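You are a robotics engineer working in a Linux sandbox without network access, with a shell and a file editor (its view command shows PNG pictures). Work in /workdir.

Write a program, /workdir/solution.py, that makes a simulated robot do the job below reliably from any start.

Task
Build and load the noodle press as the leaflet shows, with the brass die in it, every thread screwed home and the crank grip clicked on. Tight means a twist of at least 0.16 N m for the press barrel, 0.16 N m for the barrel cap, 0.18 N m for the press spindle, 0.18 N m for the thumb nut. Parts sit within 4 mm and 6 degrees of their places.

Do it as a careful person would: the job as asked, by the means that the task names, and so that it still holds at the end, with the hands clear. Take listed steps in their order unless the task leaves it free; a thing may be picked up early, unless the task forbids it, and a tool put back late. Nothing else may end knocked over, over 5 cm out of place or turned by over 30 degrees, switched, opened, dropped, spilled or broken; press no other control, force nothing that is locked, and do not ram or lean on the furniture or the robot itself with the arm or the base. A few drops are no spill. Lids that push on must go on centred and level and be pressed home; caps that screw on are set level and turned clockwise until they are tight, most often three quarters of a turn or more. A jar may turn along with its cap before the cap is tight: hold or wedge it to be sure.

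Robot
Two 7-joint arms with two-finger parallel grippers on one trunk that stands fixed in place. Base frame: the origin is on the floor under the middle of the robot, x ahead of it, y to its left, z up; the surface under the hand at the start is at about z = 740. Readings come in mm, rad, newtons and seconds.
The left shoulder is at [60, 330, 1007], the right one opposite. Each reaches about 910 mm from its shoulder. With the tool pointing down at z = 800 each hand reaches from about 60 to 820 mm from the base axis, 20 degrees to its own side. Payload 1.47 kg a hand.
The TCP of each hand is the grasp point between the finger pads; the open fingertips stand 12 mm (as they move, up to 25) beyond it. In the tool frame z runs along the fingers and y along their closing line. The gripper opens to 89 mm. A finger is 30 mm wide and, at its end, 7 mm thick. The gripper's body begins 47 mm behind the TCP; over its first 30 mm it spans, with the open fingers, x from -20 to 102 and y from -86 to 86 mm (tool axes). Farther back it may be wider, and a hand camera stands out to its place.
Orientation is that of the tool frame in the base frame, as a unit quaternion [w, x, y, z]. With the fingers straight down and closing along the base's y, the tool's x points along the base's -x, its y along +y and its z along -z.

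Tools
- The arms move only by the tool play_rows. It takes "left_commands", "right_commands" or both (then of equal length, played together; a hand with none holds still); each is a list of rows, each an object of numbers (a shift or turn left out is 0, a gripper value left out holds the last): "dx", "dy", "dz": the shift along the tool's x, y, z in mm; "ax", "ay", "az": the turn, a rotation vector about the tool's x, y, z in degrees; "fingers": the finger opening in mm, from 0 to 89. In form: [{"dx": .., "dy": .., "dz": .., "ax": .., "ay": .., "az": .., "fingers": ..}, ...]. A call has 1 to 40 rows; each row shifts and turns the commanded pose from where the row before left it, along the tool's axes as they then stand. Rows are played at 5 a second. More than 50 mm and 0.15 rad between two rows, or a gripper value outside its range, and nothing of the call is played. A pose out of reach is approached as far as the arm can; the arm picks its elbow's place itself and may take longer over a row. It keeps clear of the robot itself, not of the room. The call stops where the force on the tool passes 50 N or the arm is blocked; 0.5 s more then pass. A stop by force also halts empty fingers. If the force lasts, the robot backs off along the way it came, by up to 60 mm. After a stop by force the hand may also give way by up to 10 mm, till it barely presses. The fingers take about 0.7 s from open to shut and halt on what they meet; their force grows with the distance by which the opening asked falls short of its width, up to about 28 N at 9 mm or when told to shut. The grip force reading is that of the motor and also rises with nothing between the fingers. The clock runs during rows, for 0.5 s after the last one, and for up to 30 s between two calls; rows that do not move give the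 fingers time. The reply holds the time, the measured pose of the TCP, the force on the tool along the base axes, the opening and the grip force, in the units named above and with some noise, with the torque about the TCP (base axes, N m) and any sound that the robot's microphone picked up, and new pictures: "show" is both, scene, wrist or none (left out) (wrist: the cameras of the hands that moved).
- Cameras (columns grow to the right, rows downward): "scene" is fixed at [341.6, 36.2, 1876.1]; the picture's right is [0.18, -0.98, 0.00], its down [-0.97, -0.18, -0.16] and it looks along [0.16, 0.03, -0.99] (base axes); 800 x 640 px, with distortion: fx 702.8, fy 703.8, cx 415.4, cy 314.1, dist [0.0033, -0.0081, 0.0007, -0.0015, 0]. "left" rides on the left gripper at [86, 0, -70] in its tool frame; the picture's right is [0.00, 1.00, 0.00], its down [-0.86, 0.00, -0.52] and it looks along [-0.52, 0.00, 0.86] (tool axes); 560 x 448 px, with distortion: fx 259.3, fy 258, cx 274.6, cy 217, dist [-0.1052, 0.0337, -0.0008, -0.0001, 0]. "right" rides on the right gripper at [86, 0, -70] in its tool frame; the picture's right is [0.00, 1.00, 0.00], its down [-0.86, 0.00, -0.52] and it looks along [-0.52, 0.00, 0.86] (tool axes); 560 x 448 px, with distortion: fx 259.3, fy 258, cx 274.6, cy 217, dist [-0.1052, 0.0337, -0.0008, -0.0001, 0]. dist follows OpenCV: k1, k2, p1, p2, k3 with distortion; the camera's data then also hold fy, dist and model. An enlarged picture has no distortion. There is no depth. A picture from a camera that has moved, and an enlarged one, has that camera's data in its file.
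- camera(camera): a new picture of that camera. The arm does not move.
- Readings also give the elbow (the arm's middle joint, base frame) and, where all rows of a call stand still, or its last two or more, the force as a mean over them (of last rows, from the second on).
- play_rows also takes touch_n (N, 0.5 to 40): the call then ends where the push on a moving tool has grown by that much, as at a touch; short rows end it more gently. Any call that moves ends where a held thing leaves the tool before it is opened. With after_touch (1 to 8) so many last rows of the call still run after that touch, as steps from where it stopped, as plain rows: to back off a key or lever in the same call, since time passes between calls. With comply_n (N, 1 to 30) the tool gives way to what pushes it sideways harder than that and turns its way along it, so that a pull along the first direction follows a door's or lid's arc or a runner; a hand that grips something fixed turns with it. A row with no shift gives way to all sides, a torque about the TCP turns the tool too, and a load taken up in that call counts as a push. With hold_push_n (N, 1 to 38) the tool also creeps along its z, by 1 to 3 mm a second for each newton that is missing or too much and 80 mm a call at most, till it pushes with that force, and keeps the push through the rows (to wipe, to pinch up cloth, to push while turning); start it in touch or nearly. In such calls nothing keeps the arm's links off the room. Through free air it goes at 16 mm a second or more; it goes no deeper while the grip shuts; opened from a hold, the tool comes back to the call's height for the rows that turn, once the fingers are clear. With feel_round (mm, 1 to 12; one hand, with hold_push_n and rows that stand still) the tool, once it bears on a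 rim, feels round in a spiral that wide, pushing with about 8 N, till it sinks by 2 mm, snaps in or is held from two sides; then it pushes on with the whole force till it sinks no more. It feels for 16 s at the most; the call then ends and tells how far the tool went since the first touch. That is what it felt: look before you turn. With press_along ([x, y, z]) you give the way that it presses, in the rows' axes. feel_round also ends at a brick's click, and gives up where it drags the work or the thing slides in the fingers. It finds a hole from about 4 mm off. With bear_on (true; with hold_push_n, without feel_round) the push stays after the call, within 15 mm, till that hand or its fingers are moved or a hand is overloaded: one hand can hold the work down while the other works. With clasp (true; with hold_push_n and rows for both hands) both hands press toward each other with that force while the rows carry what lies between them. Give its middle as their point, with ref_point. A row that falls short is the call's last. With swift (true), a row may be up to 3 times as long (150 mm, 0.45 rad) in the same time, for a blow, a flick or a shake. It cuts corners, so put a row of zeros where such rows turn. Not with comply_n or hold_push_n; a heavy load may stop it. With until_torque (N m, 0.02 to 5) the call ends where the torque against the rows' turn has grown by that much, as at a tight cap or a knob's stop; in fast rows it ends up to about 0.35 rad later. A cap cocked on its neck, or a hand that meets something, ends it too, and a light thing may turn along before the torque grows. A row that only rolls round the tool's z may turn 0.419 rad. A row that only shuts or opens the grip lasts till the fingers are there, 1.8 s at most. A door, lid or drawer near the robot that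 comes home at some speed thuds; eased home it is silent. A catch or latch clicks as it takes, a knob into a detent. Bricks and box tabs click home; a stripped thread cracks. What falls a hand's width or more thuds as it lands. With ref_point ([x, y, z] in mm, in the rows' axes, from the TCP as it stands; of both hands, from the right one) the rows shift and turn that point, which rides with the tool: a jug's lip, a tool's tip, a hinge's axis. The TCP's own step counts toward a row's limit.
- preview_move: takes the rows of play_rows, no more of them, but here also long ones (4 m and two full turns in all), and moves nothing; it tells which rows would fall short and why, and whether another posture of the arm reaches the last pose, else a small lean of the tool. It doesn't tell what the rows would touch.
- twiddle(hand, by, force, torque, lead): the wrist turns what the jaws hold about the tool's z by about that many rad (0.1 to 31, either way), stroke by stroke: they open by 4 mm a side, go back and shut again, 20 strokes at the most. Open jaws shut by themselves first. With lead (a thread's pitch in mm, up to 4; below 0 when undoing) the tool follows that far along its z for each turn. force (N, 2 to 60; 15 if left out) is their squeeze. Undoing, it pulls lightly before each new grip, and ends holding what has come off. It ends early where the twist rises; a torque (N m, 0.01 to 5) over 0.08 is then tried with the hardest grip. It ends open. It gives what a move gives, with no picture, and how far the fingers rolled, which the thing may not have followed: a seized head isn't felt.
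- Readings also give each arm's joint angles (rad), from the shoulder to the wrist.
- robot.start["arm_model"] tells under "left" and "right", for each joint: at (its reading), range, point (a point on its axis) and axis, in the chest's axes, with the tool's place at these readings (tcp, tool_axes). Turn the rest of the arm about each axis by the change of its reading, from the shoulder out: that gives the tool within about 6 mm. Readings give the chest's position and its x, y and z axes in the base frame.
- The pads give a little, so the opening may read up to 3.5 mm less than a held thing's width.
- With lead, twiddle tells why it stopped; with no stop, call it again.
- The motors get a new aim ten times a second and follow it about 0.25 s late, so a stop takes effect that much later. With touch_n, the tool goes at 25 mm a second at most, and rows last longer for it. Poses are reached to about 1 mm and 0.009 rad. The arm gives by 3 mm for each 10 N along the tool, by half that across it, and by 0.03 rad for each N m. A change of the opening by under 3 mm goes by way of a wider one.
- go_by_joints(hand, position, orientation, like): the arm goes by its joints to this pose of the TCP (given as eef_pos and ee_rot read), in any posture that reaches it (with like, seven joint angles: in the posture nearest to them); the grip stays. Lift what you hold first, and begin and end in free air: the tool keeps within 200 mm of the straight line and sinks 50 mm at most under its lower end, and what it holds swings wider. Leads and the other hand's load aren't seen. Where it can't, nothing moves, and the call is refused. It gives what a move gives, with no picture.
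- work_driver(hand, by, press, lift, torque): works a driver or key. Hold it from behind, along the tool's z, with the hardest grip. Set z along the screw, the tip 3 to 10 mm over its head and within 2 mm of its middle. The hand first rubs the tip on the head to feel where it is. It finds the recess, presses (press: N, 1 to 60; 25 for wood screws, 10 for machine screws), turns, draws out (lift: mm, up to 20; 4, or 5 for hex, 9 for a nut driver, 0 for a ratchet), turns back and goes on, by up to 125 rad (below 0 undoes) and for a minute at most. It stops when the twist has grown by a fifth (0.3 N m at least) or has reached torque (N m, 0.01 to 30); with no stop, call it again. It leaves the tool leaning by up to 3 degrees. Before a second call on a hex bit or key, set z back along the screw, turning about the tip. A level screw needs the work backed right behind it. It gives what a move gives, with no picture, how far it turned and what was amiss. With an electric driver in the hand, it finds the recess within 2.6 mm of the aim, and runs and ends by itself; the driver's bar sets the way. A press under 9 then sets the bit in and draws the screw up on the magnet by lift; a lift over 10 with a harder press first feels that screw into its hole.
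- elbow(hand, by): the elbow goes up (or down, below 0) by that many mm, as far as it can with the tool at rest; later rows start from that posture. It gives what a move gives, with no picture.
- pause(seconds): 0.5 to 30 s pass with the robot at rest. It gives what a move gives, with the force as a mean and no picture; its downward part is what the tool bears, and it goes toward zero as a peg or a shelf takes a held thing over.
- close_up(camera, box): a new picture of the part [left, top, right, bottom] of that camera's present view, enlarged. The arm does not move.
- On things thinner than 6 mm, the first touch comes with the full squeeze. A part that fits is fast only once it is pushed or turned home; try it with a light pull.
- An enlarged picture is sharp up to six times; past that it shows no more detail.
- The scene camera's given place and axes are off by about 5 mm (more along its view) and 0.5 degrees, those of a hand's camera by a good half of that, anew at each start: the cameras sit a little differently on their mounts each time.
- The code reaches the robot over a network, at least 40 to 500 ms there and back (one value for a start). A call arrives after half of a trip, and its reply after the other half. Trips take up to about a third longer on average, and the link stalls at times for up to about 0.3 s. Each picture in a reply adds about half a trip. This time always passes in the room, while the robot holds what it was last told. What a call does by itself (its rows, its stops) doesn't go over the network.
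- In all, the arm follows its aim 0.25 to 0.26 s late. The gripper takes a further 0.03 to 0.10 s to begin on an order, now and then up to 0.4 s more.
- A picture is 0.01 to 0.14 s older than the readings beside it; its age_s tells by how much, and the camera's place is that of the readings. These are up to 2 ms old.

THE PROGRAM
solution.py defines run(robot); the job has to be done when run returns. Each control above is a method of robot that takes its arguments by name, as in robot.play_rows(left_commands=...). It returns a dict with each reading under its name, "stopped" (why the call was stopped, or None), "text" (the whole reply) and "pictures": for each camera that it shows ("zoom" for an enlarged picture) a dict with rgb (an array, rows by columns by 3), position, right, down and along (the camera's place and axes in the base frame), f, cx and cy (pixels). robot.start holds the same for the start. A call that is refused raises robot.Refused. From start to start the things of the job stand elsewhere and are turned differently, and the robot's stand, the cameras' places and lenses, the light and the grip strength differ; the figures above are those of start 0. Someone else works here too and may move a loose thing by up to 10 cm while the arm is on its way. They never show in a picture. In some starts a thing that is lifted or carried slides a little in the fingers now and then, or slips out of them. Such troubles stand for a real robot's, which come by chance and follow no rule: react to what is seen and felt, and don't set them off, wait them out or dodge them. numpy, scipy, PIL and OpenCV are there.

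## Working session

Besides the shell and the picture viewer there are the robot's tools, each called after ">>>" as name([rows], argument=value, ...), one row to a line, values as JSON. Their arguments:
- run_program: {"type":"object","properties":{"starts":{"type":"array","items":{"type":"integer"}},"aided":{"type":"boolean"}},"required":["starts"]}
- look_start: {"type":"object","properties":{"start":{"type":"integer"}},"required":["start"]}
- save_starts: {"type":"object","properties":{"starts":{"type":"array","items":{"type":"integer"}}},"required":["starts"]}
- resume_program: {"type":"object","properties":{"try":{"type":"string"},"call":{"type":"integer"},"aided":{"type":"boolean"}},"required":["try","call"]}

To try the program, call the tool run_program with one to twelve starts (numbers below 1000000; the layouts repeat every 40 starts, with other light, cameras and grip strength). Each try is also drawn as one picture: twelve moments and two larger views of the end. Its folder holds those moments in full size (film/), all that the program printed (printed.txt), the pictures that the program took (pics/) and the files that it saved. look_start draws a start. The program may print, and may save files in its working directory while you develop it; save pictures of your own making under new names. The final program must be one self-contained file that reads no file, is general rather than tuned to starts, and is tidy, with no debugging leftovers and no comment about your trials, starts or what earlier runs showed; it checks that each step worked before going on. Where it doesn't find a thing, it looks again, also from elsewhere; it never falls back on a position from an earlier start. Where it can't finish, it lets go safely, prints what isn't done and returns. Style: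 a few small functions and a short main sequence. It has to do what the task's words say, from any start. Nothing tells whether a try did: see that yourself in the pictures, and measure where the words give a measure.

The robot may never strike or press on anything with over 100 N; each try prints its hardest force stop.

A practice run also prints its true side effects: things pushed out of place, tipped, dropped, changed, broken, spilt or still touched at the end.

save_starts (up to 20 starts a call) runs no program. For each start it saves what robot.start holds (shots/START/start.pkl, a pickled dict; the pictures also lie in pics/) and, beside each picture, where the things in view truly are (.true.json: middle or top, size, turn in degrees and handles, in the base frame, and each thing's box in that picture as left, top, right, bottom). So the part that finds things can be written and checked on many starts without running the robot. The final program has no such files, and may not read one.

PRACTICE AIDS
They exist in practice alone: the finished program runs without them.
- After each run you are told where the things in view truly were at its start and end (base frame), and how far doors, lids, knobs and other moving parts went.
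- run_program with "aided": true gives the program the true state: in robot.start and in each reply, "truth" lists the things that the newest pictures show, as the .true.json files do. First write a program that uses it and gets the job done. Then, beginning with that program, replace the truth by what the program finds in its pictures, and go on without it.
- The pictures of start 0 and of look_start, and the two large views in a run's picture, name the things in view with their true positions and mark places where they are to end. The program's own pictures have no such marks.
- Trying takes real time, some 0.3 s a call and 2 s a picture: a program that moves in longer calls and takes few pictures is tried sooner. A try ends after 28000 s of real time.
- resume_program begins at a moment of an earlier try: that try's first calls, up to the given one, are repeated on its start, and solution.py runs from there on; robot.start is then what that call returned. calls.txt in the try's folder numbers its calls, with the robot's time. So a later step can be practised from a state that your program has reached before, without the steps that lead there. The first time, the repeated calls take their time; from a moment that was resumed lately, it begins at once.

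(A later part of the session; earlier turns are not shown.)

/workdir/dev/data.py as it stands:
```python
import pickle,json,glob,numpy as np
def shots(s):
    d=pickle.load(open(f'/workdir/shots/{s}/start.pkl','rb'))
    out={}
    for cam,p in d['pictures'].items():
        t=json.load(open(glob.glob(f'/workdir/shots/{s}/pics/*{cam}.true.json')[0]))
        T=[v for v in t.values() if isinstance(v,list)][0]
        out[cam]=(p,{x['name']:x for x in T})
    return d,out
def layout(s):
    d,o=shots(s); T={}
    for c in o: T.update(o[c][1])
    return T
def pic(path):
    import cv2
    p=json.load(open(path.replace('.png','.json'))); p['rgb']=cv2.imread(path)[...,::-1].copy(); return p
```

```bash
cd /workdir; cat src/f_bench.py src/g_grasp.py
```

```text
# ---------------------------------------------------------------- knowing the table

FAR = 740                       # the leaflet and the starch stand beyond this x
ALL_ROUND = range(0, 360, 15)
SURE = {"stand": 0.5, "rack": 0.55, CRANK: 0.55, BARREL: 0.62}      # scores that need no second look


def rests(name, fallen=False):
    """The ways in which a thing stands on the table, or may lie there after a fall, as poses at x = y = 0."""
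    turns = [(yaw, 0) for yaw in {"stand": (-8, 0, 8), "rack": ALL_ROUND, CRANK: ALL_ROUND}.get(name, (0,))]
    if fallen:
        rolls = {CRANK: (100, -100), BARREL: (95,), PISTON: (90, 128), CAP: (90, 148)}.get(name, (90,))
        turns += [(0, 180), *itertools.product(ALL_ROUND, rolls)]
    return [resting(SHAPES[name], frame(yaw=yaw, roll=roll), (0, 0, TABLE)) for yaw, roll in turns]


def tidied(name, pose):
    """A measured pose in its plain form: exactly upright if it is nearly so, else tipped about its own y."""
    centre = middle(SHAPES[name])
    axis = pose[:3, 2] * (-1 if name in REVERSIBLE and slant(pose) > 90 else 1)
    tipped = np.degrees(np.arccos(np.clip(axis[2], -1, 1)))
    if name == CRANK and tipped > 3:
        return pose
    turn = frame(apply(pose, centre), heading(pose[:3, 0] if name == CRANK else axis), tipped * (tipped > 3))
    pose = turn @ frame(-centre)
    if tipped <= 3 and abs(pose[2, 3] - TABLE) < 2.5:
        pose[2, 3] = TABLE
    return pose


def footprint(name, pose):
    return cv2.convexHull(np.float32(apply(pose, points_of(SHAPES[name]))[:, :2]))


def collide(one, other):
    """Whether two footprints share much of their room."""
    return cv2.intersectConvexConvex(one, other)[0] > 0.3 * min(cv2.contourArea(one), cv2.contourArea(other))


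class Bench:
    """The arms, and where everything on the table is."""

    def __init__(self, robot):
        self.robot, self.arms = robot, [Arm(robot, side) for side in ("left", "right")]
        self.poses = {}
        self.offset = np.zeros(3)   # the correction of the fixed camera's place
        self.fitted = []            # the parts that are in their places
        self.racked = set(IN_RACK)  # the parts that still stand in the rack
        self.busy = None            # the part that is being handled
        self.turned = 0.0           # by how many rad it has been screwed
        x, y = np.meshgrid(*[np.arange(*span, Plan.CELL) for span in Plan.AREA.T])
        self.tall = np.uint8(x > FAR)               # where something tall may stand
        self.slopes = np.where(y > -200, 2.2, 100)  # the leaflet, on the left, leans back

    def shape(self, names):
        return [piece for name in names if name in self.poses for piece in moved(SHAPES[name], self.poses[name])]

    def looks(self, name):
        """A thing's shape, with what stands in it."""
        inside = [moved(SHAPES[part], IN_RACK[part]) for part in self.racked if name == "rack"]
        return SHAPES[name] + [piece for shape in inside for piece in shape if piece[1][:, 2].max() > 30]

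    def relief(self, target=None):
        """The height map of the table, in which a hand may come close to the target, or reach into the bowl."""
        tall = cv2.dilate(self.tall, round_brush(5))
        tall = np.float32(tall * np.minimum(TABLE + self.slopes * Plan.CELL * np.cumsum(tall, axis=1), 1020))
        walls = moved(WALLS, self.poses.get("stand", np.eye(4)))
        return Relief(self.shape(set(self.poses) - {target}) + walls, tall, self.shape({target} - {BOWL}))

    def nearest(self, place):
        return min(self.arms, key=lambda arm: length(arm.shoulder - place))

    def steer(self, arm, goal):
        """Takes an arm to a stance by a free way."""
        way = route(arm, self.relief(), arm.unwound(goal), arm.opening, arm.load.points() if arm.load else NOTHING)
        if way is None:
            raise Trouble(f"the {arm.side} arm has no free way")
        arm.move(*way)
        arm.lift_elbow()

    def park(self, arm):
        if not arm.is_parked():
            arm.rise(TABLE + 200)
            self.steer(arm, arm.parking)

    def travel(self, arm, goal):
        """Takes an arm to a stance, with the other arm parked; one that is wound up starts afresh."""
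        for other in self.arms:
            if other is not arm or abs(arm.joints[2]) > 75 and not arm.load:
                self.park(other)
        if arm.is_parked() and length(goal - arm.parking) > 10:
            arm.unfold(arm.bearing(goal))
        self.steer(arm, goal)

    def face(self, arm, place, point, turn):
        """Brings a point of the tool to a place; the hand stays farther off, or leans over, as much as it must."""
        relief, bearing = self.relief(), arm.bearing(place)
        for back, lean in sorted(itertools.product(range(0, 300, 20), range(0, 45, 4)), key=lambda by: by[0] + 6 * by[1]):
            tool = tools(holding(np.add(point, back * UP), np.zeros(3), (turn, 0, 0)))
            stance = arm.unwound(stance_of(frame(place, bearing, -lean) @ tool))
            if arm.strain(stance[None]) < 0.96 and relief.clear(arm.body(stance[None], arm.opening)):
                self.travel(arm, stance)
                return arm.play([{}])
        raise Trouble(f"the {arm.side} hand can't get a view")

    def overviews(self):
        """Views of the table: first the fixed camera's, then those of the hands from several sides."""
        for arm in self.arms:
            self.park(arm)
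        picture = self.robot.camera(camera="scene")["pictures"]["scene"]
        view = View(picture, screen=[piece for arm in self.arms for piece in arm.shape()])
        view.pose[:3, 3] += self.offset
        yield view
        for x, y, z, yaw in ((180, 470, 1150, 120), (470, 380, 1130, -125), (480, 200, 1150, 0)):
            for arm in self.arms:
                self.travel(arm, np.array([x, y * arm.sign, z, yaw * arm.sign, 0, 0]))
                yield arm.view()

    def survey(self, wanted):
        """Finds these things, which stand on the table, from as many views as it takes."""
        fixed = {name: pose for name, pose in self.poses.items() if name not in {*wanted, *self.racked}}
        sightings = []
        for view in self.overviews():
            plan = Plan(view, self.shape(self.fitted))
            for name in wanted:
                sightings += [(score, name, pose) for score, pose in plan.search(self.looks(name), rests(name))]
            poses, doubt = dict(fixed), False
            for score, name, pose in sorted(sightings, key=first, reverse=True):
                taken = any(collide(footprint(name, pose), footprint(*thing)) for thing in poses.items())
                if score > 0.45 and name not in poses and not taken:
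                    poses[name], doubt = pose, doubt or score < SURE.get(name, 0.65)
            self.learn(poses)
            self.tall &= plan.blocked(self.shape(self.poses))
            if set(wanted) <= set(poses) and not doubt:
                return
        if not set(wanted) <= set(self.poses):
            raise Trouble("not found: " + ", ".join(set(wanted) - set(self.poses)))

    def learn(self, poses):
        self.poses.update(poses)
        if "rack" in poses:
            self.poses.update({name: poses["rack"] @ IN_RACK[name] for name in self.racked})

    def standing(self):
        """The loose things that stand on the table."""
        return [name for name, pose in self.poses.items() if abs(pose[2, 3] - TABLE) < 0.5 and slant(pose) < 1]

    def update(self, view):
        """Corrects the places of the loose things that a view shows well."""
        plan = Plan(view)
        matches = {name: plan.slide(self.looks(name), self.poses[name], 22) for name in self.standing()}
        self.learn({name: pose for name, (score, pose) in matches.items() if score > SURE.get(name, 0.65) - 0.1})

    def is_open(self, place):
        """Whether a place is on the table, and not where the leaflet or the starch is."""
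        x, y, _ = place - self.poses["stand"][:3, 3]
        cell = (place[:2] - Plan.AREA[0]) / Plan.CELL
        return x > -305 and abs(y) < 605 and not map_coordinates(self.tall, cell[::-1, None], order=0, cval=1)[0]

    def perch(self, view, shape, pose):
        """Moves a sighting on the table along its line of sight, onto what it would lie on."""
        place = apply(pose, middle(shape))
        ray = view.pose[:3, 3] - place
        shifts = np.arange(340, -1, -4)[:, None] * ray / ray[2]
        below = Relief.read(Relief.drawn(self.shape(self.poses)), place + shifts)
        return frame(shifts[np.argmax(below >= TABLE + shifts[:, 2])]) @ pose

    def inspect(self, name, pose):
        """Looks at a part that is roughly at this pose from three sides: (quality, pose)."""
        shape, views = SHAPES[name], []
        place = apply(pose, middle(shape))
        arm, reach = self.nearest(place), length(points_of(shape) - middle(shape)).max() + 25
        arm.fingers(89)
        for turn in (-105, 0, 105):
            self.face(arm, place, (-30, 0, 150), turn)
            views.append(arm.view(ring(reach, *place[[2, 0, 1]])))
        others = [frame(place - apply(rest, middle(shape))) @ rest for rest in rests(name, fallen=True)]
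        return locate(views, name, [pose] + others)

    def sightings(self, name, guesses):
        """Rough poses at which a part may lie: those on the open table, the guesses, those on other things."""
        shape, known = SHAPES[name], [piece for piece in self.shape(self.poses) if piece[0] != "wood"]
        for view in self.overviews():
            for hidden in (known, ()):
                matches = best_of(Plan(view, hidden).search(shape, rests(name, fallen=True)), 8)
                yield from [self.perch(view, shape, pose) for score, pose in matches
                            if score > 0.45 and self.is_open(apply(pose, middle(shape)))][:4]
                yield from guesses

    def find(self, name, guesses):
        """Searches for a part that may lie anywhere and anyhow, and returns its pose."""
        centre, tried, best = middle(SHAPES[name]), [], (0.0, None)
        twins = [points.mean(0) for colour, points in self.shape(self.poses) if colour in dict(SHAPES[name])]
        for pose in self.sightings(name, guesses):
            if all(length(apply(pose, centre) - place) > 25 for place in tried):
                tried.append(apply(pose, centre))
                quality, pose = self.inspect(name, pose)
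                place = apply(pose, centre)
                if self.is_open(place) and all(length(place - twin) > 5 for twin in twins):
                    best = max(best, (quality, pose), key=first)
                if best[0] > 0.42:
                    break
        if best[0] < 0.34:
            raise Trouble(f"the {name} is nowhere to be seen")
        return tidied(name, best[1])

    def calibrate(self, arm):
        """Works out the hand camera's true pose and the stand's from several views of the stand's screws."""
        stand, sightings = self.poses["stand"], []
        for turn, *point in ((-125, -30, 70, 230), (-60, -20, -70, 170), (0, -40, 0, 230), (60, -20, 70, 170),
                             (125, -30, -70, 230)):
            self.face(arm, stand[:3, 3], point, turn)
            view = arm.view()
            plan = Plan(view)
            _, board = plan.slide(SHAPES["stand"], stand, 25)
            for screw in SCREWS:
                score, rough = plan.slide(screw, board, 12)
                quality, pose = refine([view], screw, rough, (2, 2, 0, 0, 0, 0))
                if score > 0.2 and quality > 0.5:
                    sightings.append((view, middle(screw), view.pixels(apply(pose, middle(screw)))))

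        def misses(guess):
            found = [guess[:6] * np.repeat([0.02, 0.2], 3)]
            for view, point, pixel in sightings:
                view.pose, place = view.given @ twist(guess[:6]), apply(stand @ frame((*guess[6:8], 0), guess[8]), point)
                found.append((view.pixels(place) - pixel) * length(place - view.pose[:3, 3]) / view.picture["f"])
            return np.concatenate(found)

        fit = least_squares(misses, np.zeros(9), loss="soft_l1", f_scale=0.3)
        if len(sightings) < 9 or np.median(abs(fit.fun)) > 0.5:
            raise Trouble(f"the {arm.side} camera did not see the stand well")
        arm.mount = twist(fit.x[:6])
        arm.stand = stand @ frame((*fit.x[6:8], 0), fit.x[8])
        shift = (arm.stand - stand)[:3, 3]
        self.offset += shift
        self.poses = {name: frame(shift) @ pose for name, pose in self.poses.items()} | {"stand": arm.stand}


# ---------------------------------------------------------------- choosing grasps

ENTRY = frame((-105, 0, 16))    # from here the bowl is carried in under the bridge


@dataclass
class Hold:
    """A way to hold a part: its pose in the tool's frame, its width between the fingers, and how poor it is."""
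    name: str
    pose: np.ndarray
    width: float
    cost: float = 0.0

    def points(self):
        return apply(self.pose, points_of(SHAPES[self.name])[::4])

    def stance(self, pose):
        """The stance that has the part at this pose."""
        return stance_of(pose @ np.linalg.inv(self.pose))


def hold_at(name, width, point, place, angles, poorness=0.0):
    """The hold that has a point of the tool at a place on the upright part."""
    return Hold(name, np.linalg.inv(tools(holding(point, place, angles))), width, poorness)


def pinches(name, place, width, yaws, poorness=0.0):
    """Holds from above on a round piece of a part, with the fingertips down to `place`."""
    for tilt, yaw in itertools.product((0, 15, -15, 30, 45), yaws):
        back = np.clip(0.3 * tilt, -8, 8)
        rise = (15 - abs(back)) * np.sin(np.radians(abs(tilt)))
        yield hold_at(name, width, (-back, 0, fingertip(width)), place + rise * UP, (yaw, tilt, 0), poorness)


def holds(name, makeshift=False):
    """The ways to hold a part for fitting it; with `makeshift` also those that will do for moving it."""
    step, yaws = STEPS[name], (0, 180) if name == CRANK else (0,)
    if name == BOWL:
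        return [hold_at(name, step.width, (0, 0, 1), (-51.5, 0, 46), angles) for angles in ((-90, 0, 13), (90, 0, -13))]
    found = list(pinches(name, step.bite * UP, step.width, yaws))
    if makeshift:
        found += pinches(name, (step.bite + 3.5) * UP, step.width, yaws, poorness=15)
        width = WAISTS[name][0] if name in WAISTS else step.width
        if name == CRANK:
            yaws = range(0, 360, 30)
            found += pinches(name, PIN[:3, 3] + 6 * UP, width, yaws, poorness=10)
        for tilt, yaw, depth in itertools.product((*range(-135, -20, 15), *range(60, 170, 15)), yaws, (7, 2)):
            found.append(hold_at(name, width, (0, 0, fingertip(width) - depth), waist(name), (yaw, tilt, 0), 20 - depth))
    return found


def alike(name, pose):
    """The poses of a part that can't be told from this one."""
    ends = [pose]
    if name in REVERSIBLE and slant(pose) > 45:
        ends.append(flipped(name, pose))
    return [end @ frame(yaw=turn) for end in ends for turn in ((0,) if name == CRANK else ALL_ROUND)]


def landings(hold, spot):
    """The poses in which a held part can be let go at a spot: upright, or as nearly as the hand can turn it.

    To turn a part right over, the hand has to stay a little above the table."""
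    tilt = round(np.degrees(np.arctan2(hold.pose[0, 2], -hold.pose[2, 2])))
    limits = [(-65, 65, 0), (-65, 65, 45)] if abs(tilt) > 105 else [(-45, 45, 0), (-45, 62, 0)]
    for left, height in {(tilt - np.clip(tilt, least, most), height) for least, most, height in limits}:
        tipped = twist((0, 0, 0, *(-left * hold.pose[1, :3])))
        yield from (resting(SHAPES[hold.name], frame(yaw=yaw) @ tipped, spot + height * UP) for yaw in ALL_ROUND)


def best_approach(arm, relief, hold, poses, lift=0.0):
    """The best approach that has a held part at one of these poses.

    It starts at least `lift` above, and with the fingertips well over the part's top."""
    openings, load, options = (hold.width + 4, hold.width + SLACK), hold.points(), []
    tips = list(itertools.product((-15, 15), (-15, 15), [fingertip(hold.width)]))
    for pose in poses:
        tool = pose @ np.linalg.inv(hold.pose)
        least = max(lift, apply(tool, load)[:, 2].max() + 19 - apply(tool, tips)[:, 2].min())
        option = approach(arm, relief, stance_of(tool), openings, least, load) if tool[2, 2] < -0.4 else None
        if option:
            option.cost += 3 * slant(pose) + 0.01 * pose[2, 3]
            options.append(option)
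    return min(options, key=cost, default=None)


def seat(bench, arm, name, height):
    """A part's pose over its place, with its foot at a height over the board."""
    if name == GRIP:
        return frame((*(bench.poses[CRANK] @ PIN)[:2, 3], BOARD + height))
    return arm.stand @ frame((0, STEPS[name].aside, height), -90 if name == CRANK else 0)


def place_approach(bench, arm, relief, hold, spot=None):
    """The approach to a part's place on the press, or else to a spot on the table."""
    step = STEPS[hold.name]
    if spot is not None:
        return best_approach(arm, relief, hold, landings(hold, spot))
    if hold.name == BOWL:
        entry = arm.stand @ ENTRY
        free = relief.clear(apply(entry, np.vstack([ring(radius, 0) for radius in (10, 25, 40)])), GAPS[0])
        return best_approach(arm, relief, hold, [entry]) if free else None
    poses = alike(hold.name, seat(bench, arm, hold.name, step.rest + 2))
    return best_approach(arm, relief, hold, poses, step.rim - step.rest + 15)


def choose(bench, name, spot=None):
    """The best (cost, approach, hold) for taking a part such that it can then be put down; None if there is none."""
    relief, pose, options = bench.relief(name), bench.poses[name], []
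    if slant(pose) > 1 and spot is None and name != SPINDLE:
        return None
    for hold, arm in itertools.product(holds(name, spot is not None or slant(pose) > 1), bench.arms):
        pick = best_approach(arm, relief, hold, alike(name, pose))
        place = pick and place_approach(bench, arm, relief, hold, spot)
        if place:
            options.append((hold.cost + pick.cost + place.cost, pick, hold))
    return min(options, key=first, default=None)


def spare_spots(bench, name):
    """Free spots on the table for a part, the roomiest and handiest first."""
    taken = bench.shape(set(bench.poses) - {name})
    if BOWL not in bench.fitted:
        taken += moved(block("", (-280, 0), (-70, 70), (0, 1)), bench.poses["stand"])
    room = Relief.CELL * cv2.distanceTransform(np.uint8(Relief.drawn(taken) == TABLE), cv2.DIST_L2, 5)
    front = max(280, int(bench.poses["stand"][0, 3]) - 250)
    spots = np.array(list(itertools.product(range(front, 660, 30), range(-450, 451, 30), [TABLE])))
    spare = Relief.read(room, spots) - length((points_of(SHAPES[name]) - middle(SHAPES[name]))[:, :2]).max()
    order = np.argsort(0.1 * np.hypot(spots[:, 0] - 380, spots[:, 1]) - np.minimum(spare, 70))
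    return spots[order][spare[order] > 15][:48:6]


def in_the_way(bench, name, margin):
    """The parts that must be set aside so that this one can be fitted in its turn; it may be itself.

    The fitting has to work too if the part stands farther off by `margin`."""
    order, future = list(STEPS), copy.copy(bench)
    future.poses = dict(bench.poses)
    for done in order[:order.index(name)]:
        if done not in bench.fitted:
            future.poses[done] = seat(future, bench.arms[0], done, STEPS[done].seat)
    poses = future.poses

    def works(without):
        future.poses = {thing: poses[thing] for thing in poses if thing not in without}
        for shift in {(margin, margin, 0), (margin, -margin, 0)}:
            future.poses[name] = frame(shift) @ poses[name]
            if choose(future, name) is None:
                return False
        return True

    others = set(order[order.index(name) + 1:]) - {SPINDLE}
    if works(()):
        return []
    if not works(others):
        return [name]
    for other in sorted(others):
        if works(others - {other}):
            others.remove(other)
    return sorted(others)
```

```bash
cd /workdir; cat src/h_work.py; ls /tmp/bash_jobs.1000/12a040ff6c2c; ps aux | grep tfall | head
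```

```text
# ---------------------------------------------------------------- handling parts

def measure(bench, arm, shape, pose, spans, pivot=None):
    """Fits a shape to a close-up of where it is thought to be; None if it isn't seen there."""
    points = apply(pose, points_of(shape))
    above = [piece for piece in bench.shape(["stand"]) if piece[1][:, 2].min() > points[:, 2].max() + 20]
    quality, found = refine([arm.view(points, above)], shape, pose, spans, pivot)
    return found if quality > 0.28 else None


def reach_down(arm, stance, hold):
    """Lowers the open fingers round a part, in the plane of their pads."""
    closing = tools(stance)[:3, 1]
    way = UP - closing[2] * closing
    way = np.append(way / way[2], (0, 0, 0))
    arm.settle(stance + min(arm.stance[2] - stance[2], 80) * way, tolerance=0.8)
    if arm.move(stance + 2 * way, step=4, touch_n=5):
        raise Trouble(f"the fingers met something beside the {hold.name}")
    arm.settle(stance, (0, 0, fingertip(hold.width)))


def grasp(arm, hold):
    arm.fingers(0)
    if abs(arm.opening - hold.width) > 4:
        arm.fingers(hold.width + SLACK)
        raise Trouble(f"the fingers missed the {hold.name}")


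def take(bench, name, spot=None):
    """Picks a part up in a way that suits its place, or that spot on the table; returns the arm."""
    bench.busy, bench.turned = name, 0.0
    for first_look in (True, False):
        choice = choose(bench, name, spot)
        if choice is None:
            raise Trouble(f"the {name} is out of the hands' reach")
        _, pick, hold = choice
        arm = pick.arm
        arm.fingers(hold.width + SLACK)
        bench.travel(arm, pick.hover)
        if first_look:
            arm.play([{}])
            bench.update(arm.view())
    arm.settle(pick.hover, tolerance=1)
    known = bench.poses[name]
    pose = measure(bench, arm, SHAPES[name], known, (10, 10, 0, 0, 0, 8 * (name == CRANK or slant(known) > 30)))
    if pose is None:
        raise Trouble(f"the {name} is not where it was")
    stance = arm.unwound(stance_of(pose @ np.linalg.inv(known) @ tools(pick.stance)))
    reach_down(arm, stance, hold)
    grasp(arm, hold)
    miss = list(row(arm.tool, tools(stance)).values()) * np.array([1, 0, 1, 0, 1, 0])
    arm.load = Hold(name, twist(miss) @ hold.pose, hold.width)
    del bench.poses[name]
    bench.racked.discard(name)
    arm.move(raised(stance, 10), step=4)
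    arm.move(raised(stance, pick.hover[2] - stance[2]), step=20)
    return arm


def check_load(bench, arm):
    """Looks whether the part has slid down in the fingers, and if so takes that into account."""
    known = arm.tool @ arm.load.pose
    pose = measure(bench, arm, SHAPES[arm.load.name], frame(-3 * UP) @ known, (0, 0, 6, 0, 0, 0))
    if pose is not None and pose[2, 3] < known[2, 3] - 2.5:
        arm.load.pose = np.linalg.inv(arm.tool) @ pose


def lower(arm, depth):
    """Lowers the load slowly, by this much or until it bears on something."""
    return arm.move(raised(arm.stance, -depth), step=1, touch_n=4)


def insert(arm, pose, rim):
    """Lowers the load to a pose in a place whose mouth is `rim` above that; tells whether it got there."""
    foot = arm.load.pose[:3, 3]
    arm.settle(raised(arm.unwound(arm.load.stance(pose)), rim + 3), foot)
    lower(arm, rim + 4.5)
    if apply(arm.tool, foot)[2] - pose[2, 3] > 2.5:
        arm.play([{}] * 3, hold_push_n=8, feel_round=4, press_along=(-arm.tool[2, :3]).tolist())
        lower(arm, max(apply(arm.tool, foot)[2] - pose[2, 3] + 1.5, 0))
    return apply(arm.tool, foot)[2] - pose[2, 3] < max(2.5, rim / 4)


def let_go(bench, arm):
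    hold, arm.load = arm.load, None
    bench.poses[hold.name] = tidied(hold.name, arm.tool @ hold.pose)
    arm.fingers(hold.width + SLACK - 2)


def withdraw(bench, arm, name):
    """Lifts the open fingers clear of a part."""
    arm.move(raised(arm.stance, 10), step=5)
    arm.rise(points_of(bench.shape([name]))[:, 2].max() + 20 + fingertip(arm.opening))


def carry(bench, arm, spot=None):
    """Carries the load over its place, or over a spot on the table; returns the approach."""
    place = place_approach(bench, arm, bench.relief(), arm.load, spot)
    if place is None:
        raise Trouble(f"the {arm.load.name} can't be put down as it is held")
    bench.travel(arm, place.hover)
    arm.settle(place.hover, tolerance=1)
    return place


def set_down(bench, arm, spot):
    """Sets the load down on the table; one that doesn't stand at once is looked at again."""
    name, place = arm.load.name, carry(bench, arm, spot)
    arm.move(raised(place.stance, 12), step=10)
    lower(arm, 18)
    let_go(bench, arm)
    withdraw(bench, arm, name)
    bench.poses[name] = resting(SHAPES[name], bench.poses[name], (*spot[:2], TABLE))
    if slant(bench.poses[name]) > 1 or abs(place.stance[4]) > 40:
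        look_for(bench, name)


def set_aside(bench, name):
    choices = [(choose(bench, name, spot), spot) for spot in spare_spots(bench, name)]
    options = [(choice[0] + 2 * rank, spot) for rank, (choice, spot) in enumerate(choices) if choice]
    if not options:
        bench.busy = name
        raise Trouble(f"the {name} can't be set aside")
    _, spot = min(options, key=first)
    set_down(bench, take(bench, name, spot), spot)


def make_room(bench, name, margin=0):
    """Sets aside what hinders the fitting of a part; a part that has fallen over is stood up."""
    for _ in range(3):
        hindrances = [] if name in bench.fitted else in_the_way(bench, name, margin)
        if not hindrances:
            return
        for other in hindrances:
            set_aside(bench, other)


def put(bench, arm):
    """Brings the load into its place and lets it go there."""
    name, step = arm.load.name, STEPS[arm.load.name]
    place = carry(bench, arm)
    pose = tools(raised(place.stance, -2)) @ arm.load.pose
    if name == GRIP:
        find_crank(bench, arm, 8, SHAPES[CRANK][-5:])
        pose[:2, 3] = seat(bench, arm, name, 0)[:2, 3]
    for _ in range(3):
        check_load(bench, arm)
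        if slide_in(arm, pose) if name == BOWL else insert(arm, pose, step.rim - step.rest):
            break
        arm.settle(place.hover, tolerance=1)
    else:
        raise Trouble(f"the {name} does not go in")
    let_go(bench, arm)
    bench.fitted.append(name)
    if name == BOWL:
        arm.move(arm.unwound(stance_of(arm.tool @ frame((0, 0, -45)))), step=5)
    elif abs(place.stance[4]) > 3 or not (step.lead or name == GRIP):
        withdraw(bench, arm, name)


def slide_in(arm, entry):
    """Sets the bowl down under the bridge, as far in as the hand goes; tells whether it got there."""
    foot = arm.load.pose[:3, 3]
    outside = arm.unwound(arm.load.stance(frame(2 * UP) @ entry))
    inside = outside + (*80 * arm.stand[:3, 0], 0, 0, 0)
    arm.settle(outside, foot)
    if arm.move(inside, step=4, touch_n=4):
        arm.move(outside, step=10)
        return False
    arm.settle(raised(inside, -8), foot)
    lower(arm, 14)
    return True


# ---------------------------------------------------------------- making parts fast

def push_bowl(bench):
    """Pushes the bowl with the shut fingers until it meets the stop pins."""
    tip, relief = (0, 0, fingertip(0)), bench.relief()
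    ways = [approach(arm, relief, holding(tip, apply(arm.stand, (-105, 0, 26)), (90 * side, 0, -30 * side)), [0], 60)
            for arm in bench.arms for side in (-1, 1)]
    if not any(ways):
        raise Trouble("there is no room to push the bowl")
    way = min(filter(None, ways), key=lambda way: way.cost + 0.05 * length(way.hover - way.arm.stance))
    arm = way.arm
    arm.fingers(0)
    bench.travel(arm, way.hover)
    arm.settle(way.stance)
    met = arm.move(way.stance + (*55 * arm.stand[:3, 0], 0, 0, 0), step=1.2, touch_n=2.5)
    reached = apply(np.linalg.inv(arm.stand) @ arm.tool, tip)[0]
    arm.move(way.stance, way.hover, step=15)
    if not met or reached < -62:
        raise Trouble("the bowl did not come up against the pins")


def grasp_fitted(bench, name):
    """Shuts an upright hand on a part that sits on the press; returns the arm."""
    hold, pose = holds(name)[0], bench.poses[name]
    arm = next((arm for arm in bench.arms if length((arm.tool @ hold.pose - pose)[:3, 3]) < 8), None)
    if arm is None:
        relief, height = bench.relief(name), pose[2, 3] - BOARD
        options = [best_approach(arm, relief, hold, alike(name, seat(bench, arm, name, height))) for arm in bench.arms]
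        if not any(options):
            raise Trouble(f"the {name} is out of the hands' reach")
        way = min(filter(None, options), key=cost)
        arm = way.arm
        arm.fingers(hold.width + SLACK)
        bench.travel(arm, way.hover)
        reach_down(arm, way.stance, hold)
    grasp(arm, hold)
    return arm


def turn(bench, arm, step, angle):
    """Turns the part in the fingers by up to this many rad; tells whether it is tight."""
    while abs(angle) > 0.5:
        reply = bench.robot.twiddle(hand=arm.side, by=float(np.clip(angle, -30, 30)), force=20, torque=step.torque,
                                    lead=float(np.copysign(step.lead, angle)))
        arm.note(reply, anew=True)
        rolled = np.copysign(float(re.search(r"fingers rolled: (\S+)", reply["text"])[1]), angle)
        bench.turned, angle = bench.turned + rolled, angle - rolled
        if reply["stopped"] or abs(rolled) < 0.5:
            return "torque asked" in (reply["stopped"] or "")
    return False


def true_crank(bench, arm):
    """Swings the loose crank into line with the board by closing the fingers on either side of its pin."""
    pin = apply(seat(bench, arm, CRANK, STEPS[CRANK].seat) @ PIN, 11 * UP)
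    stances = [arm.unwound(holding((0, 0, fingertip(10)), pin, (heading(arm.stand[:3, 0]) + yaw, 0, 0))) for yaw in (-90, 90)]
    stance = min(stances, key=lambda stance: abs(stance[3] - arm.bearing(stance)))
    arm.fingers(70)
    bench.travel(arm, raised(stance, 50))
    arm.settle(raised(stance, 50))
    if not arm.move(stance, step=4, touch_n=4):
        arm.settle(stance)
        arm.play([{"fingers": float(opening)} for opening in (50, 42, 34, 26, 18, 10, 10, 10)])
        arm.fingers(40)
    arm.move(raised(stance, 50), step=15)


def screw(bench, name):
    """Turns a part until it is tight; one that binds early is undone again."""
    step, arm, tight = STEPS[name], grasp_fitted(bench, name), False
    needed = 2 * np.pi * (step.rest - step.seat) / step.lead
    if name == NUT:         # the crank wanders until the nut is nearly home
        tight = turn(bench, arm, step, needed - 10 - bench.turned)
        if not tight:
            withdraw(bench, arm, name)
            true_crank(bench, arm)
            bench.poses[name] = seat(bench, arm, name, step.seat + 2)
            arm = grasp_fitted(bench, name)
    tight = tight or turn(bench, arm, step, 1.5 * needed + 6)
    if tight and bench.turned < 0.5 * needed:
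        turn(bench, arm, step, -bench.turned - 1)
        arm.fingers(step.width + SLACK)
        tight = False
    withdraw(bench, arm, name)
    if not tight:
        raise Trouble(f"the {name} did not get tight")


def click(bench):
    """Presses the grip home and tries it with a light pull."""
    arm = grasp_fitted(bench, GRIP)
    arm.play([{}] * 8, hold_push_n=12)
    home = arm.stance
    fast = arm.move(raised(home, 8), step=1, touch_n=7)
    arm.move(home, step=2)
    arm.fingers(STEPS[GRIP].width + SLACK)
    withdraw(bench, arm, GRIP)
    if not fast:
        raise Trouble("the grip did not click on")


def find_crank(bench, arm, span, shape=SHAPES[CRANK]):
    """Measures which way the fitted crank points."""
    found = measure(bench, arm, shape, bench.poses[CRANK], (1, 1, 0, 0, 0, span))
    if found is not None:
        bench.poses[CRANK] = found


def is_home(bench, name):
    """Looks straight down on a part's place and tells whether the part sits there."""
    shape = SHAPES[name]
    arm = min(bench.arms, key=lambda arm: length(arm.tool[:3, 3] - arm.stand[:3, 3]))
    pose = seat(bench, arm, name, STEPS[name].seat)
    bench.face(arm, apply(pose, 2 * middle(shape)[2] * UP), (86, 0, 100), 0)
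    bench.poses[name] = pose
    if name == DOUGH:       # in the barrel's shade it has no colour, but it hides the brass die
        shape, die = [("shade", points) for _, points in shape], apply(pose, ring(10, 0))
        _, green, blue = arm.view(die).colour_at(die)
        if blue < 0.3 * green:
            return False
    found = measure(bench, arm, shape, pose, (5, 5, 0, 0, 0, 6 * (name == CRANK)))
    if name == NUT:
        find_crank(bench, arm, 30)
    return found is not None and length((found - pose)[:2, 3]) < (6 if name == DOUGH else 3.5)


def fit(bench, name):
    """Brings a part into its place, makes it fast and checks it."""
    make_room(bench, name)
    if name not in bench.fitted:
        put(bench, take(bench, name))
    bench.busy = name
    if name == BOWL:
        push_bowl(bench)
    elif name == GRIP:
        click(bench)
    elif STEPS[name].lead:
        screw(bench, name)
    if not is_home(bench, name):
        raise Trouble(f"the {name} does not sit right")


# ---------------------------------------------------------------- when things go wrong

def look_for(bench, name):
    """Finds a part anew; if it is due and lies in its place, it counts as put there."""
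    step, arm = STEPS[name], bench.arms[0]
    bench.fitted = [other for other in bench.fitted if other != name]
    bench.racked.discard(name)
    due = list(STEPS).index(name) == len(bench.fitted)
    if due and name in (DOUGH, PISTON) and is_home(bench, name):
        return bench.fitted.append(name)
    bench.poses.pop(name, None)
    home = [seat(bench, arm, name, step.seat)] if due else []
    bench.poses[name] = pose = bench.find(name, home)
    if due and name != CRANK and slant(pose) < 5:
        x, y, z = (pose - home[0])[:3, 3]
        near = -40 < x < 5 and abs(y) < 8 if name == BOWL else np.hypot(x, y) < 2.5
        if near and -2.5 < z < step.rest - step.seat + 2.5:
            bench.fitted.append(name)


def free_hands(bench):
    """Sets down what the hands carry, and lets go of what they only grip."""
    for arm in bench.arms:
        if arm.load:
            relief = bench.relief()
            spots = [spot + height * UP for height in (0, 5, 12) for spot in spare_spots(bench, arm.load.name)]
            spot = next((spot for spot in spots if place_approach(bench, arm, relief, arm.load, spot)), None)
            if spot is None:
                raise Trouble(f"there is no room for the {arm.load.name}")
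            set_down(bench, arm, spot)
        elif arm.squeeze > 10:
            arm.fingers(arm.opening + SLACK)


def recover(bench):
    """Frees the hands and finds out where things are now."""
    free_hands(bench)
    if bench.busy not in bench.fitted:
        bench.poses.pop(bench.busy, None)
        bench.racked.discard(bench.busy)
    bench.survey(bench.standing())
    if bench.busy:
        look_for(bench, bench.busy)


def persist(bench, action, *names, tries=6):
    """Does something; after a mishap it looks again and has another go."""
    for left in reversed(range(tries)):
        try:
            if left < tries - 1:
                recover(bench)
            action(bench, *names)
            bench.busy = None
            return
        except (Trouble, bench.robot.Refused) as trouble:
            if not left:
                raise
            print(f"Trying again, because {trouble}.")


# ---------------------------------------------------------------- the job

def get_ready(bench):
    """Parks the arms, finds everything and calibrates the hands' cameras."""
    for arm in bench.arms:
        arm.rise(TABLE + 300)
        arm.unfold(0)
        arm.move(arm.parking)
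    bench.survey([name for name in SHAPES if name not in IN_RACK])
    for arm in bench.arms:
        bench.calibrate(arm)


def look_ahead(bench, names):
    """Makes room for these parts now: what stands behind the press is hard to reach once it is tall."""
    for name in names:
        behind = name not in IN_RACK and bench.poses[name][0, 3] > bench.poses["stand"][0, 3]
        make_room(bench, name, margin=12 * behind)


def stand_back(bench):
    free_hands(bench)
    for arm in bench.arms:
        bench.park(arm)


def run(robot):
    bench, to_do = Bench(robot), list(STEPS)
    try:
        persist(bench, get_ready)
        while to_do:
            if to_do[0] == BARREL:
                persist(bench, look_ahead, to_do[1:])
            persist(bench, fit, to_do[0])
            to_do.pop(0)
        print("The press is built and loaded.")
    except (Trouble, robot.Refused) as trouble:
        print(f"Stopped, because {trouble}. Not done: {', '.join(to_do)}.")
    try:
        stand_back(bench)
    except (Trouble, robot.Refused) as trouble:
        print(f"The hands are not clear, because {trouble}.")
pid
stderr
stdout
waiter
agent     6968  0.0  0.0   4320  2684 ?        S    03:20   0:00 grep tfall
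```

```bash
cd /workdir; cat dev/build.sh dev/shim.py dev/drops.py dev/x2.py dev/x3.py dev/pr.sh
```

```text
#!/bin/bash
# build.sh [extra files]: concatenates src/*.py into dev/core.py and solution.py (+ extras)
cd /workdir; cat src/[a-z]_*.py > dev/core.py; cat dev/core.py "$@" > solution.py
# ================================================================ DEV SHIM
import pickle, time, traceback, builtins, random
np.set_printoptions(precision=1, suppress=True, linewidth=200)
TRACE = open('trace.txt', 'w')
def print(*a, **k): builtins.print(*a, file=TRACE, flush=True)
LIMIT = [2700]; COUNT = {}; LASTJ = {}; import os; print(os.getcwd())
LOG = []; JOINTS = []; TRUTH = {}; NOW = [0.0]; EVENTS = []; ARMS = []; ROBOT = []; T0 = time.time()
class Proxy:
    def __init__(self, robot):
        self._r = robot; self.start = robot.start; self.Refused = robot.Refused; self.n = 0
        self._truth(robot.start)
    def _truth(self, r):
        for t in r.get('truth', []) or []:
            TRUTH[t['name']] = t
    def __getattr__(self, name):
        f = getattr(self._r, name)
        def call(**k):
            if time.time() - T0 > LIMIT[0] and not (name == 'camera' and k.get('camera') == 'scene'): raise RuntimeError('dev time limit')
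            r = f(**k); self.n += 1
            self._truth(r); NOW[0] = r.get('time', NOW[0])
            COUNT[name] = COUNT.get(name, 0) + 1
            if name not in ('camera', 'close_up'):
                extra = [l for l in r['text'].split('\n') if l and (not l.startswith(('left', 'right', 'time', 'chest', 'truth', 'stops so far')) or 'reach' in l)]
                for sd in ('left', 'right'):
                    if sd + '_joint angles' in r: JOINTS.append(list(r[sd + '_joint angles']) + [r[sd + '_elbow'][1]]); LASTJ[sd] = np.array(r[sd + '_joint angles'])
                if extra and name != 'elbow':
                    side = 'left' if 'left_commands' in k or k.get('hand') == 'left' else 'right'
                    txt = ' | '.join(e[:150] for e in extra).replace('the force on the tool changed by as much as was asked', 'TOUCH').replace('; the commanded pose is now the measured one', '')
                    print(f'   [{self.n} t{NOW[0]:.0f}]', name[:7], *[f'{a}={b}' for a, b in k.items() if a in ('touch_n', 'feel_round', 'by', 'hold_push_n')], r[side + '_eef_pos'], 'F', r[side + '_ft_force'], r[side + '_opening'], txt)
            return r
        return call
_View_init = View.__init__
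def _init(self, picture, *a, **k):
    _View_init(self, picture, *a, **k); self.index = len(LOG)
    LOG.append(dict(view=self, t=NOW[0], truth=dict(TRUTH), arms=[(a.side, a.tool.copy(), a.opening, a.load and (a.load.name, a.load.pose.copy())) for a in ARMS], by=[f.name for f in traceback.extract_stack()[-8:-1]],
                    poses={k: v.copy() for k, v in BENCH[0].poses.items()} if BENCH else {}))
View.__init__ = _init
BENCH = []
_Arm_init = Arm.__init__
def _ainit(self, *a):
    _Arm_init(self, *a); ARMS.append(self)
Arm.__init__ = _ainit
def dump(extra=None):
    out = []
    for l in LOG:
        v = l['view']
        out.append({**{k: x for k, x in l.items() if k != 'view'}, 'picture': v.picture, 'mount': np.linalg.inv(v.given) @ v.pose,
                    'screen': v.screen, 'table': v.table})
    pickle.dump(dict(views=out, extra=extra), open('log.pkl', 'wb'))
def tstr(name):
    t = TRUTH.get(name)
    return t and f"T{[int(x) for x in t['centre']]} yaw{t['yaw']:.0f} tilt{t['tilt']} z{[int(x) for x in t['foot_top_z']]}"
def name_of(shape): return next((n for n in SHAPES if SHAPES[n] is shape), DOUGH if shape[0][0] == 'shade' else CRANK)
START = int(os.getcwd().split('start')[-1])
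_refine = refine
def refine(views, shape, pose, spans, pivot=None):
    q, found = _refine(views, shape, pose, spans, pivot)
    by = [f.name for f in traceback.extract_stack()[:-1]]
    if 'calibrate' not in by and 'locate' not in by:
        name = name_of(shape)
        LOG[-1].update(name=name, shape=shape, pose=pose, spans=spans, pivot=pivot, found=found, q=q)
        pv = frame(pose[:3, 3]) if pivot is None else pivot
        ch = np.array(list(row(pv, found @ np.linalg.inv(pose) @ pv).values()))[np.flatnonzero(spans)]
        print(f' see#{len(LOG)-1} t{NOW[0]:.0f} {by[-2]} {name} q{q:.2f} mid{apply(found, middle(SHAPES[name]))} yaw{heading(found[:3, 0]):.0f} change{ch}', tstr(name))
    return q, found
_locate = locate
def locate(views, name, starts):
    t = time.time(); q, found = _locate(views, name, starts); shape = SHAPES[name]
    LOG[-1].update(locate=(name, [v.index for v in views], starts[0], q, found))
    print(f' locate#{len(LOG)-1} t{NOW[0]:.0f} {name} q{q:.2f} from{apply(starts[0], middle(shape)).round()} mid{apply(found, middle(shape))} slant{slant(found):.0f} ({time.time()-t:.0f}s)', tstr(name))
    return q, found
def traced(f):
    def g(*a, **k):
        arm = next((x for x in a if isinstance(x, Arm)), None)
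        print(f'{f.__name__} t{NOW[0]:.0f} r{time.time() - T0:.0f} #{ROBOT[0].n}', *[x for x in a if isinstance(x, str)], *((arm.side, arm.stance.round()) if arm else ()))
        r = f(*a, **k)
        if f.__name__ == 'insert': print('  inserted', r, apply(arm.tool, arm.load.pose[:3, 3]), 'aim', a[1][:3, 3], 'J', LASTJ[arm.side])
        if f.__name__ == 'take': print('  took', r.side, r.stance.round(), r.opening, 'J', LASTJ[r.side])
        return r
    return g
for _n in ('take', 'insert', 'screw', 'push_bowl', 'recover', 'click', 'set_down', 'look_for', 'true_crank'):
    if _n in globals(): globals()[_n] = traced(globals()[_n])
_Trouble_init = Trouble.__init__
def _tinit(self, text):
    _Trouble_init(self, text); EVENTS.append(f't{NOW[0]:.0f} {text}'); print('!!', text)
Trouble.__init__ = _tinit
_calibrate = Bench.calibrate
def _cal(self, arm):
    _calibrate(self, arm); t = TRUTH.get('dough saucer')
    print('calibrated', arm.side, arm.stand[:3, 3], 'saucer says', t and np.add(t['centre'][:2], (25, 230)), 'offset', self.offset)
Bench.calibrate = _cal
ENDZ = {"slotted die": 762, "coarse die": 762, "catch bowl": 783, "fine die": 852, "press barrel": 898, "rice dough": 888, "press piston": 932, "barrel cap": 952.5, "press spindle": 1001, "press crank": 1047, "thumb nut": 1048, "crank grip": 1061}
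def verdict(bench):
    bad = []
    for n, z in ENDZ.items():
        t = TRUTH.get(n)
        if not t: continue
        want = apply(bench.poses['stand'], (0, STEPS[n].aside + {CRANK: -34, GRIP: -70}.get(n, 0), 0)); want[2] = z
        e = np.array(t['centre']) - want
        if length(e) > 3.5 or 4 < t['tilt'] < 176: bad.append(f"{n.split()[-1]}{e.round().astype(int)}t{t['tilt']}")
    return ('BAD ' + ' '.join(bad[:3]) + f' ({len(bad)})' if bad else 'GOOD') + f" crank yaw {TRUTH.get(CRANK, {}).get('yaw')}"
_Bench_init = Bench.__init__
def _binit(self, robot):
    _Bench_init(self, robot); BENCH.append(self)
Bench.__init__ = _binit
_run = run
def drive(robot, main=None):
    robot = Proxy(robot); ROBOT.append(robot); end = 'ran'
    try: main(Bench(robot)) if main else _run(robot)
    except Exception as e:
        print(traceback.format_exc()); end = repr(e)[:80]
    bench = BENCH[0]
    robot.camera(camera='scene')
    print('JOINTS', np.min(JOINTS, 0), np.max(JOINTS, 0), COUNT)
    line = f"{end} t{NOW[0]:.0f} r{time.time() - T0:.0f} events {len(EVENTS)} " + (verdict(bench) if 'stand' in bench.poses else '')
    print('END', line); builtins.print(line)
    dump(bench.poses)
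# deliberate drops, for testing the recovery only
DROP = dict(left=None, done=set(), chance=1.0)
_take = take
def take(bench, name, spot=None):
    DROP['left'] = None
    arm = _take(bench, name, spot)
    if name not in DROP['done'] and spot is None:
        DROP['done'].add(name)
        if random.random() < DROP['chance']: DROP['left'] = random.randint(1, 16)
    return arm
_play = Arm.play
def _dplay(self, rows, **o):
    if self.load and DROP['left'] is not None and not o:
        if DROP['left'] <= len(rows):
            k = DROP['left'] - 1; DROP['left'] = None; hold = self.load
            rows = [dict(r) for r in rows[:k + 2]]; rows[k]['fingers'] = min(89, hold.width + 14); self.load = None
            _play(self, rows); self.note(self.robot.play_rows(**{self.side + '_commands': [{}]}), anew=True)
            print('DROP', hold.name, 'hand at', self.stance.round())
            raise Trouble(f"the {hold.name} slipped out of the fingers (test)")
        DROP['left'] -= len(rows)
    return _play(self, rows, **o)
Arm.play = _dplay
def run(robot): drive(robot)
def run(robot):
    LIMIT[0] = 3300; DROP['chance'] = 0.6 * (START >= 80)
    random.seed(START); drive(robot)
#!/bin/bash
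cut -c1-${2:-200} /workdir/runs/$1/trace.txt
```

```bash
cd /workdir; cat dev/tplan.py dev/tfall.py; ls runs | tail -30
```

```text
"""offline planning test on the true layouts"""
import sys,time,pickle,re
from core import *
from data import *
np.set_printoptions(precision=0,suppress=True,linewidth=200)
class R: pass
def true_layout(s):
    L=layout(s); P={}
    extra=EXTRA.get(s,{})
    for n,t in L.items():
        c=t['centre']
        if n=='press crank': P[n]=frame((c[0],c[1],740),t['yaw'])@frame((-34,0,0))
        elif n=='dough saucer': P['saucer']=frame((c[0],c[1],740)); P['stand']=frame((c[0]+25,c[1]+230,760))
        elif n=='spindle rack': pass
        else: P[n]=frame((c[0],c[1],t['foot_top_z'][0]))
    if 'stand' not in P: P['stand']=frame((*extra,760)); P['saucer']=frame((extra[0]-25,extra[1]-230,740))
    a,b=P['press spindle'][:3,3],P['crank grip'][:3,3]
    P['rack']=frame((a[0],a[1],740),heading(a-b))@frame((-44.6,0,0))
    return P
EXTRA={7:(515,0)}
def bench_of(s):
    d,o=shots(s); r=R(); r.start=d; b=Bench(r)
    if s==17:
        pl=Plan(View(o['scene'][0])); q=max(pl.search(SHAPES['stand'],rests('stand')),key=first)[1]; EXTRA[17]=(515 if q[0,3]<540 else 565,round(q[1,3]/50)*50)
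    b.poses=true_layout(s)
    for c in o: b.tall&=Plan(View(o[c][0])).blocked(b.shape(b.poses))
    for a in b.arms: a.stance=a.parking.copy(); a.stand=b.poses['stand']
    return b
def do(b,n,spot,out):
    ch=choose(b,n,spot)
    if not ch: return False
    _,pick,hold=ch; arm=pick.arm
    w1=route(arm,b.relief(),pick.hover,hold.width+SLACK)
    del b.poses[n]; rel=b.relief(); place=place_approach(b,arm,rel,hold,spot)
    w2=route(arm,rel,place.hover,hold.width,hold.points(),pick.hover)
    b.poses[n]=tidied(n,tools(place.stance)@hold.pose) if spot is not None else seat(b,arm,n,STEPS[n].seat)
    w3=route(arm,b.relief(),arm.parking,hold.width+SLACK,start=place.hover); b.racked.discard(n)
    out.append(f"{n.split()[-1][:4]} {arm.side[0]}{pick.stance[4]+.01:.0f}/{pick.cost:.0f}+{place.cost:.0f}"+('' if w1 else ' NOWAY1')+('' if w2 else ' NOWAY2')+('' if w3 else ' NOWAY3')+('' if spot is None else f' ->{spot[:2]} w{hold.width}'))
    if spot is None and STEPS[n].lead and not any(best_approach(a,b.relief(n),holds(n)[0],alike(n,seat(b,a,n,STEPS[n].rest))) for a in b.arms): out.append('**NOSCREW**')
    return True
def room(b,n,out,margin=0):
    for o in in_the_way(b,n,margin):
        if not any(do(b,o,sp,out) for sp in spare_spots(b,o)): out.append(f'**cannot stage {o}**')
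if __name__=='__main__':
  for s in eval(sys.argv[1]):
    b=bench_of(s); t0=time.time(); out=[]
    for n,st in STEPS.items():
        if n=='press barrel':
            for m in list(STEPS)[5:]: room(b,m,out,12*(b.poses[m][0,3]>b.poses['stand'][0,3] and m not in IN_RACK))
        room(b,n,out)
        if not do(b,n,None,out):
            rel=b.relief(n); pk=[a.side[0] for a in b.arms if any(best_approach(a,rel,h,alike(n,b.poses[n])) for h in holds(n))]
            pl=[a.side[0] for a in b.arms if any(place_approach(b,a,rel,h) for h in holds(n))]
            out.append(f"**{n} FAIL at {b.poses[n][:2,3]} pick{pk} place{pl}**")
        b.poses[n]=seat(b,b.arms[0],n,st.seat); b.fitted.append(n); b.racked.discard(n)
    print(s,b.poses['stand'][:2,3],round(time.time()-t0),'|'.join(out),flush=True)
"""offline: can fallen parts be stood up?"""
from tplan import *
import random
k=int(sys.argv[1]); random.seed(k)
for s in eval(sys.argv[2]):
    b=bench_of(s); base=dict(b.poses)
    for a in b.arms: a.stance=a.parking.copy()
    for n,roll in eval(sys.argv[3]):
        b.poses=dict(base); del b.poses[n]
        room_=2*cv2.distanceTransform(np.uint8(Relief.drawn(b.shape(b.poses)) == TABLE), cv2.DIST_L2, 5)
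        while True:
            p=np.array([random.uniform(300,760),random.uniform(-450,450),740])
            if Relief.read(room_,p[None])[0]>length(points_of(SHAPES[n])-middle(SHAPES[n])).max()*0.9 and b.is_open(p): break
        b.poses[n]=tidied(n,resting(SHAPES[n],frame(yaw=random.uniform(0,360),roll=roll),p)); t=time.time()
        spot=None; ch=choose(b,n) if n==SPINDLE else None
        if ch is None:
            opts=[(c[0]+2*r,c,sp) for r,sp in enumerate(spare_spots(b,n)) if (c:=choose(b,n,sp))]
            if opts: _,ch,spot=min(opts,key=first)
        if not ch: print(s,n,roll,p[:2],'NONE',round(time.time()-t),flush=True); continue
        _,pick,hold=ch; del b.poses[n]; place=place_approach(b,pick.arm,b.relief(),hold,spot); P=tools(place.stance)@hold.pose
        w=route(pick.arm,b.relief(),place.hover,hold.width,hold.points(),pick.hover)
        print(s,n,roll,p[:2],pick.arm.side,'pick',pick.stance[3:]+.01,'place',place.stance+.01,'slant %.0f low %.0f'%(slant(P),apply(P,points_of(SHAPES[n]))[:,2].min()-740),'' if w else 'NOWAY',round(time.time()-t),flush=True)
023_start13
023_start3
023_start46
023_start6
024_start2
026_start42
027_start1
027_start12
027_start46
027_start50
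028_start3
028_start4
028_start41
028_start46
028_start5
028_start50
028_start52
028_start81
029_start42
029_start43
029_start45
029_start49
029_start54
029_start55
029_start57
029_start59
029_start80
029_start87
029_start92
029_start96
```

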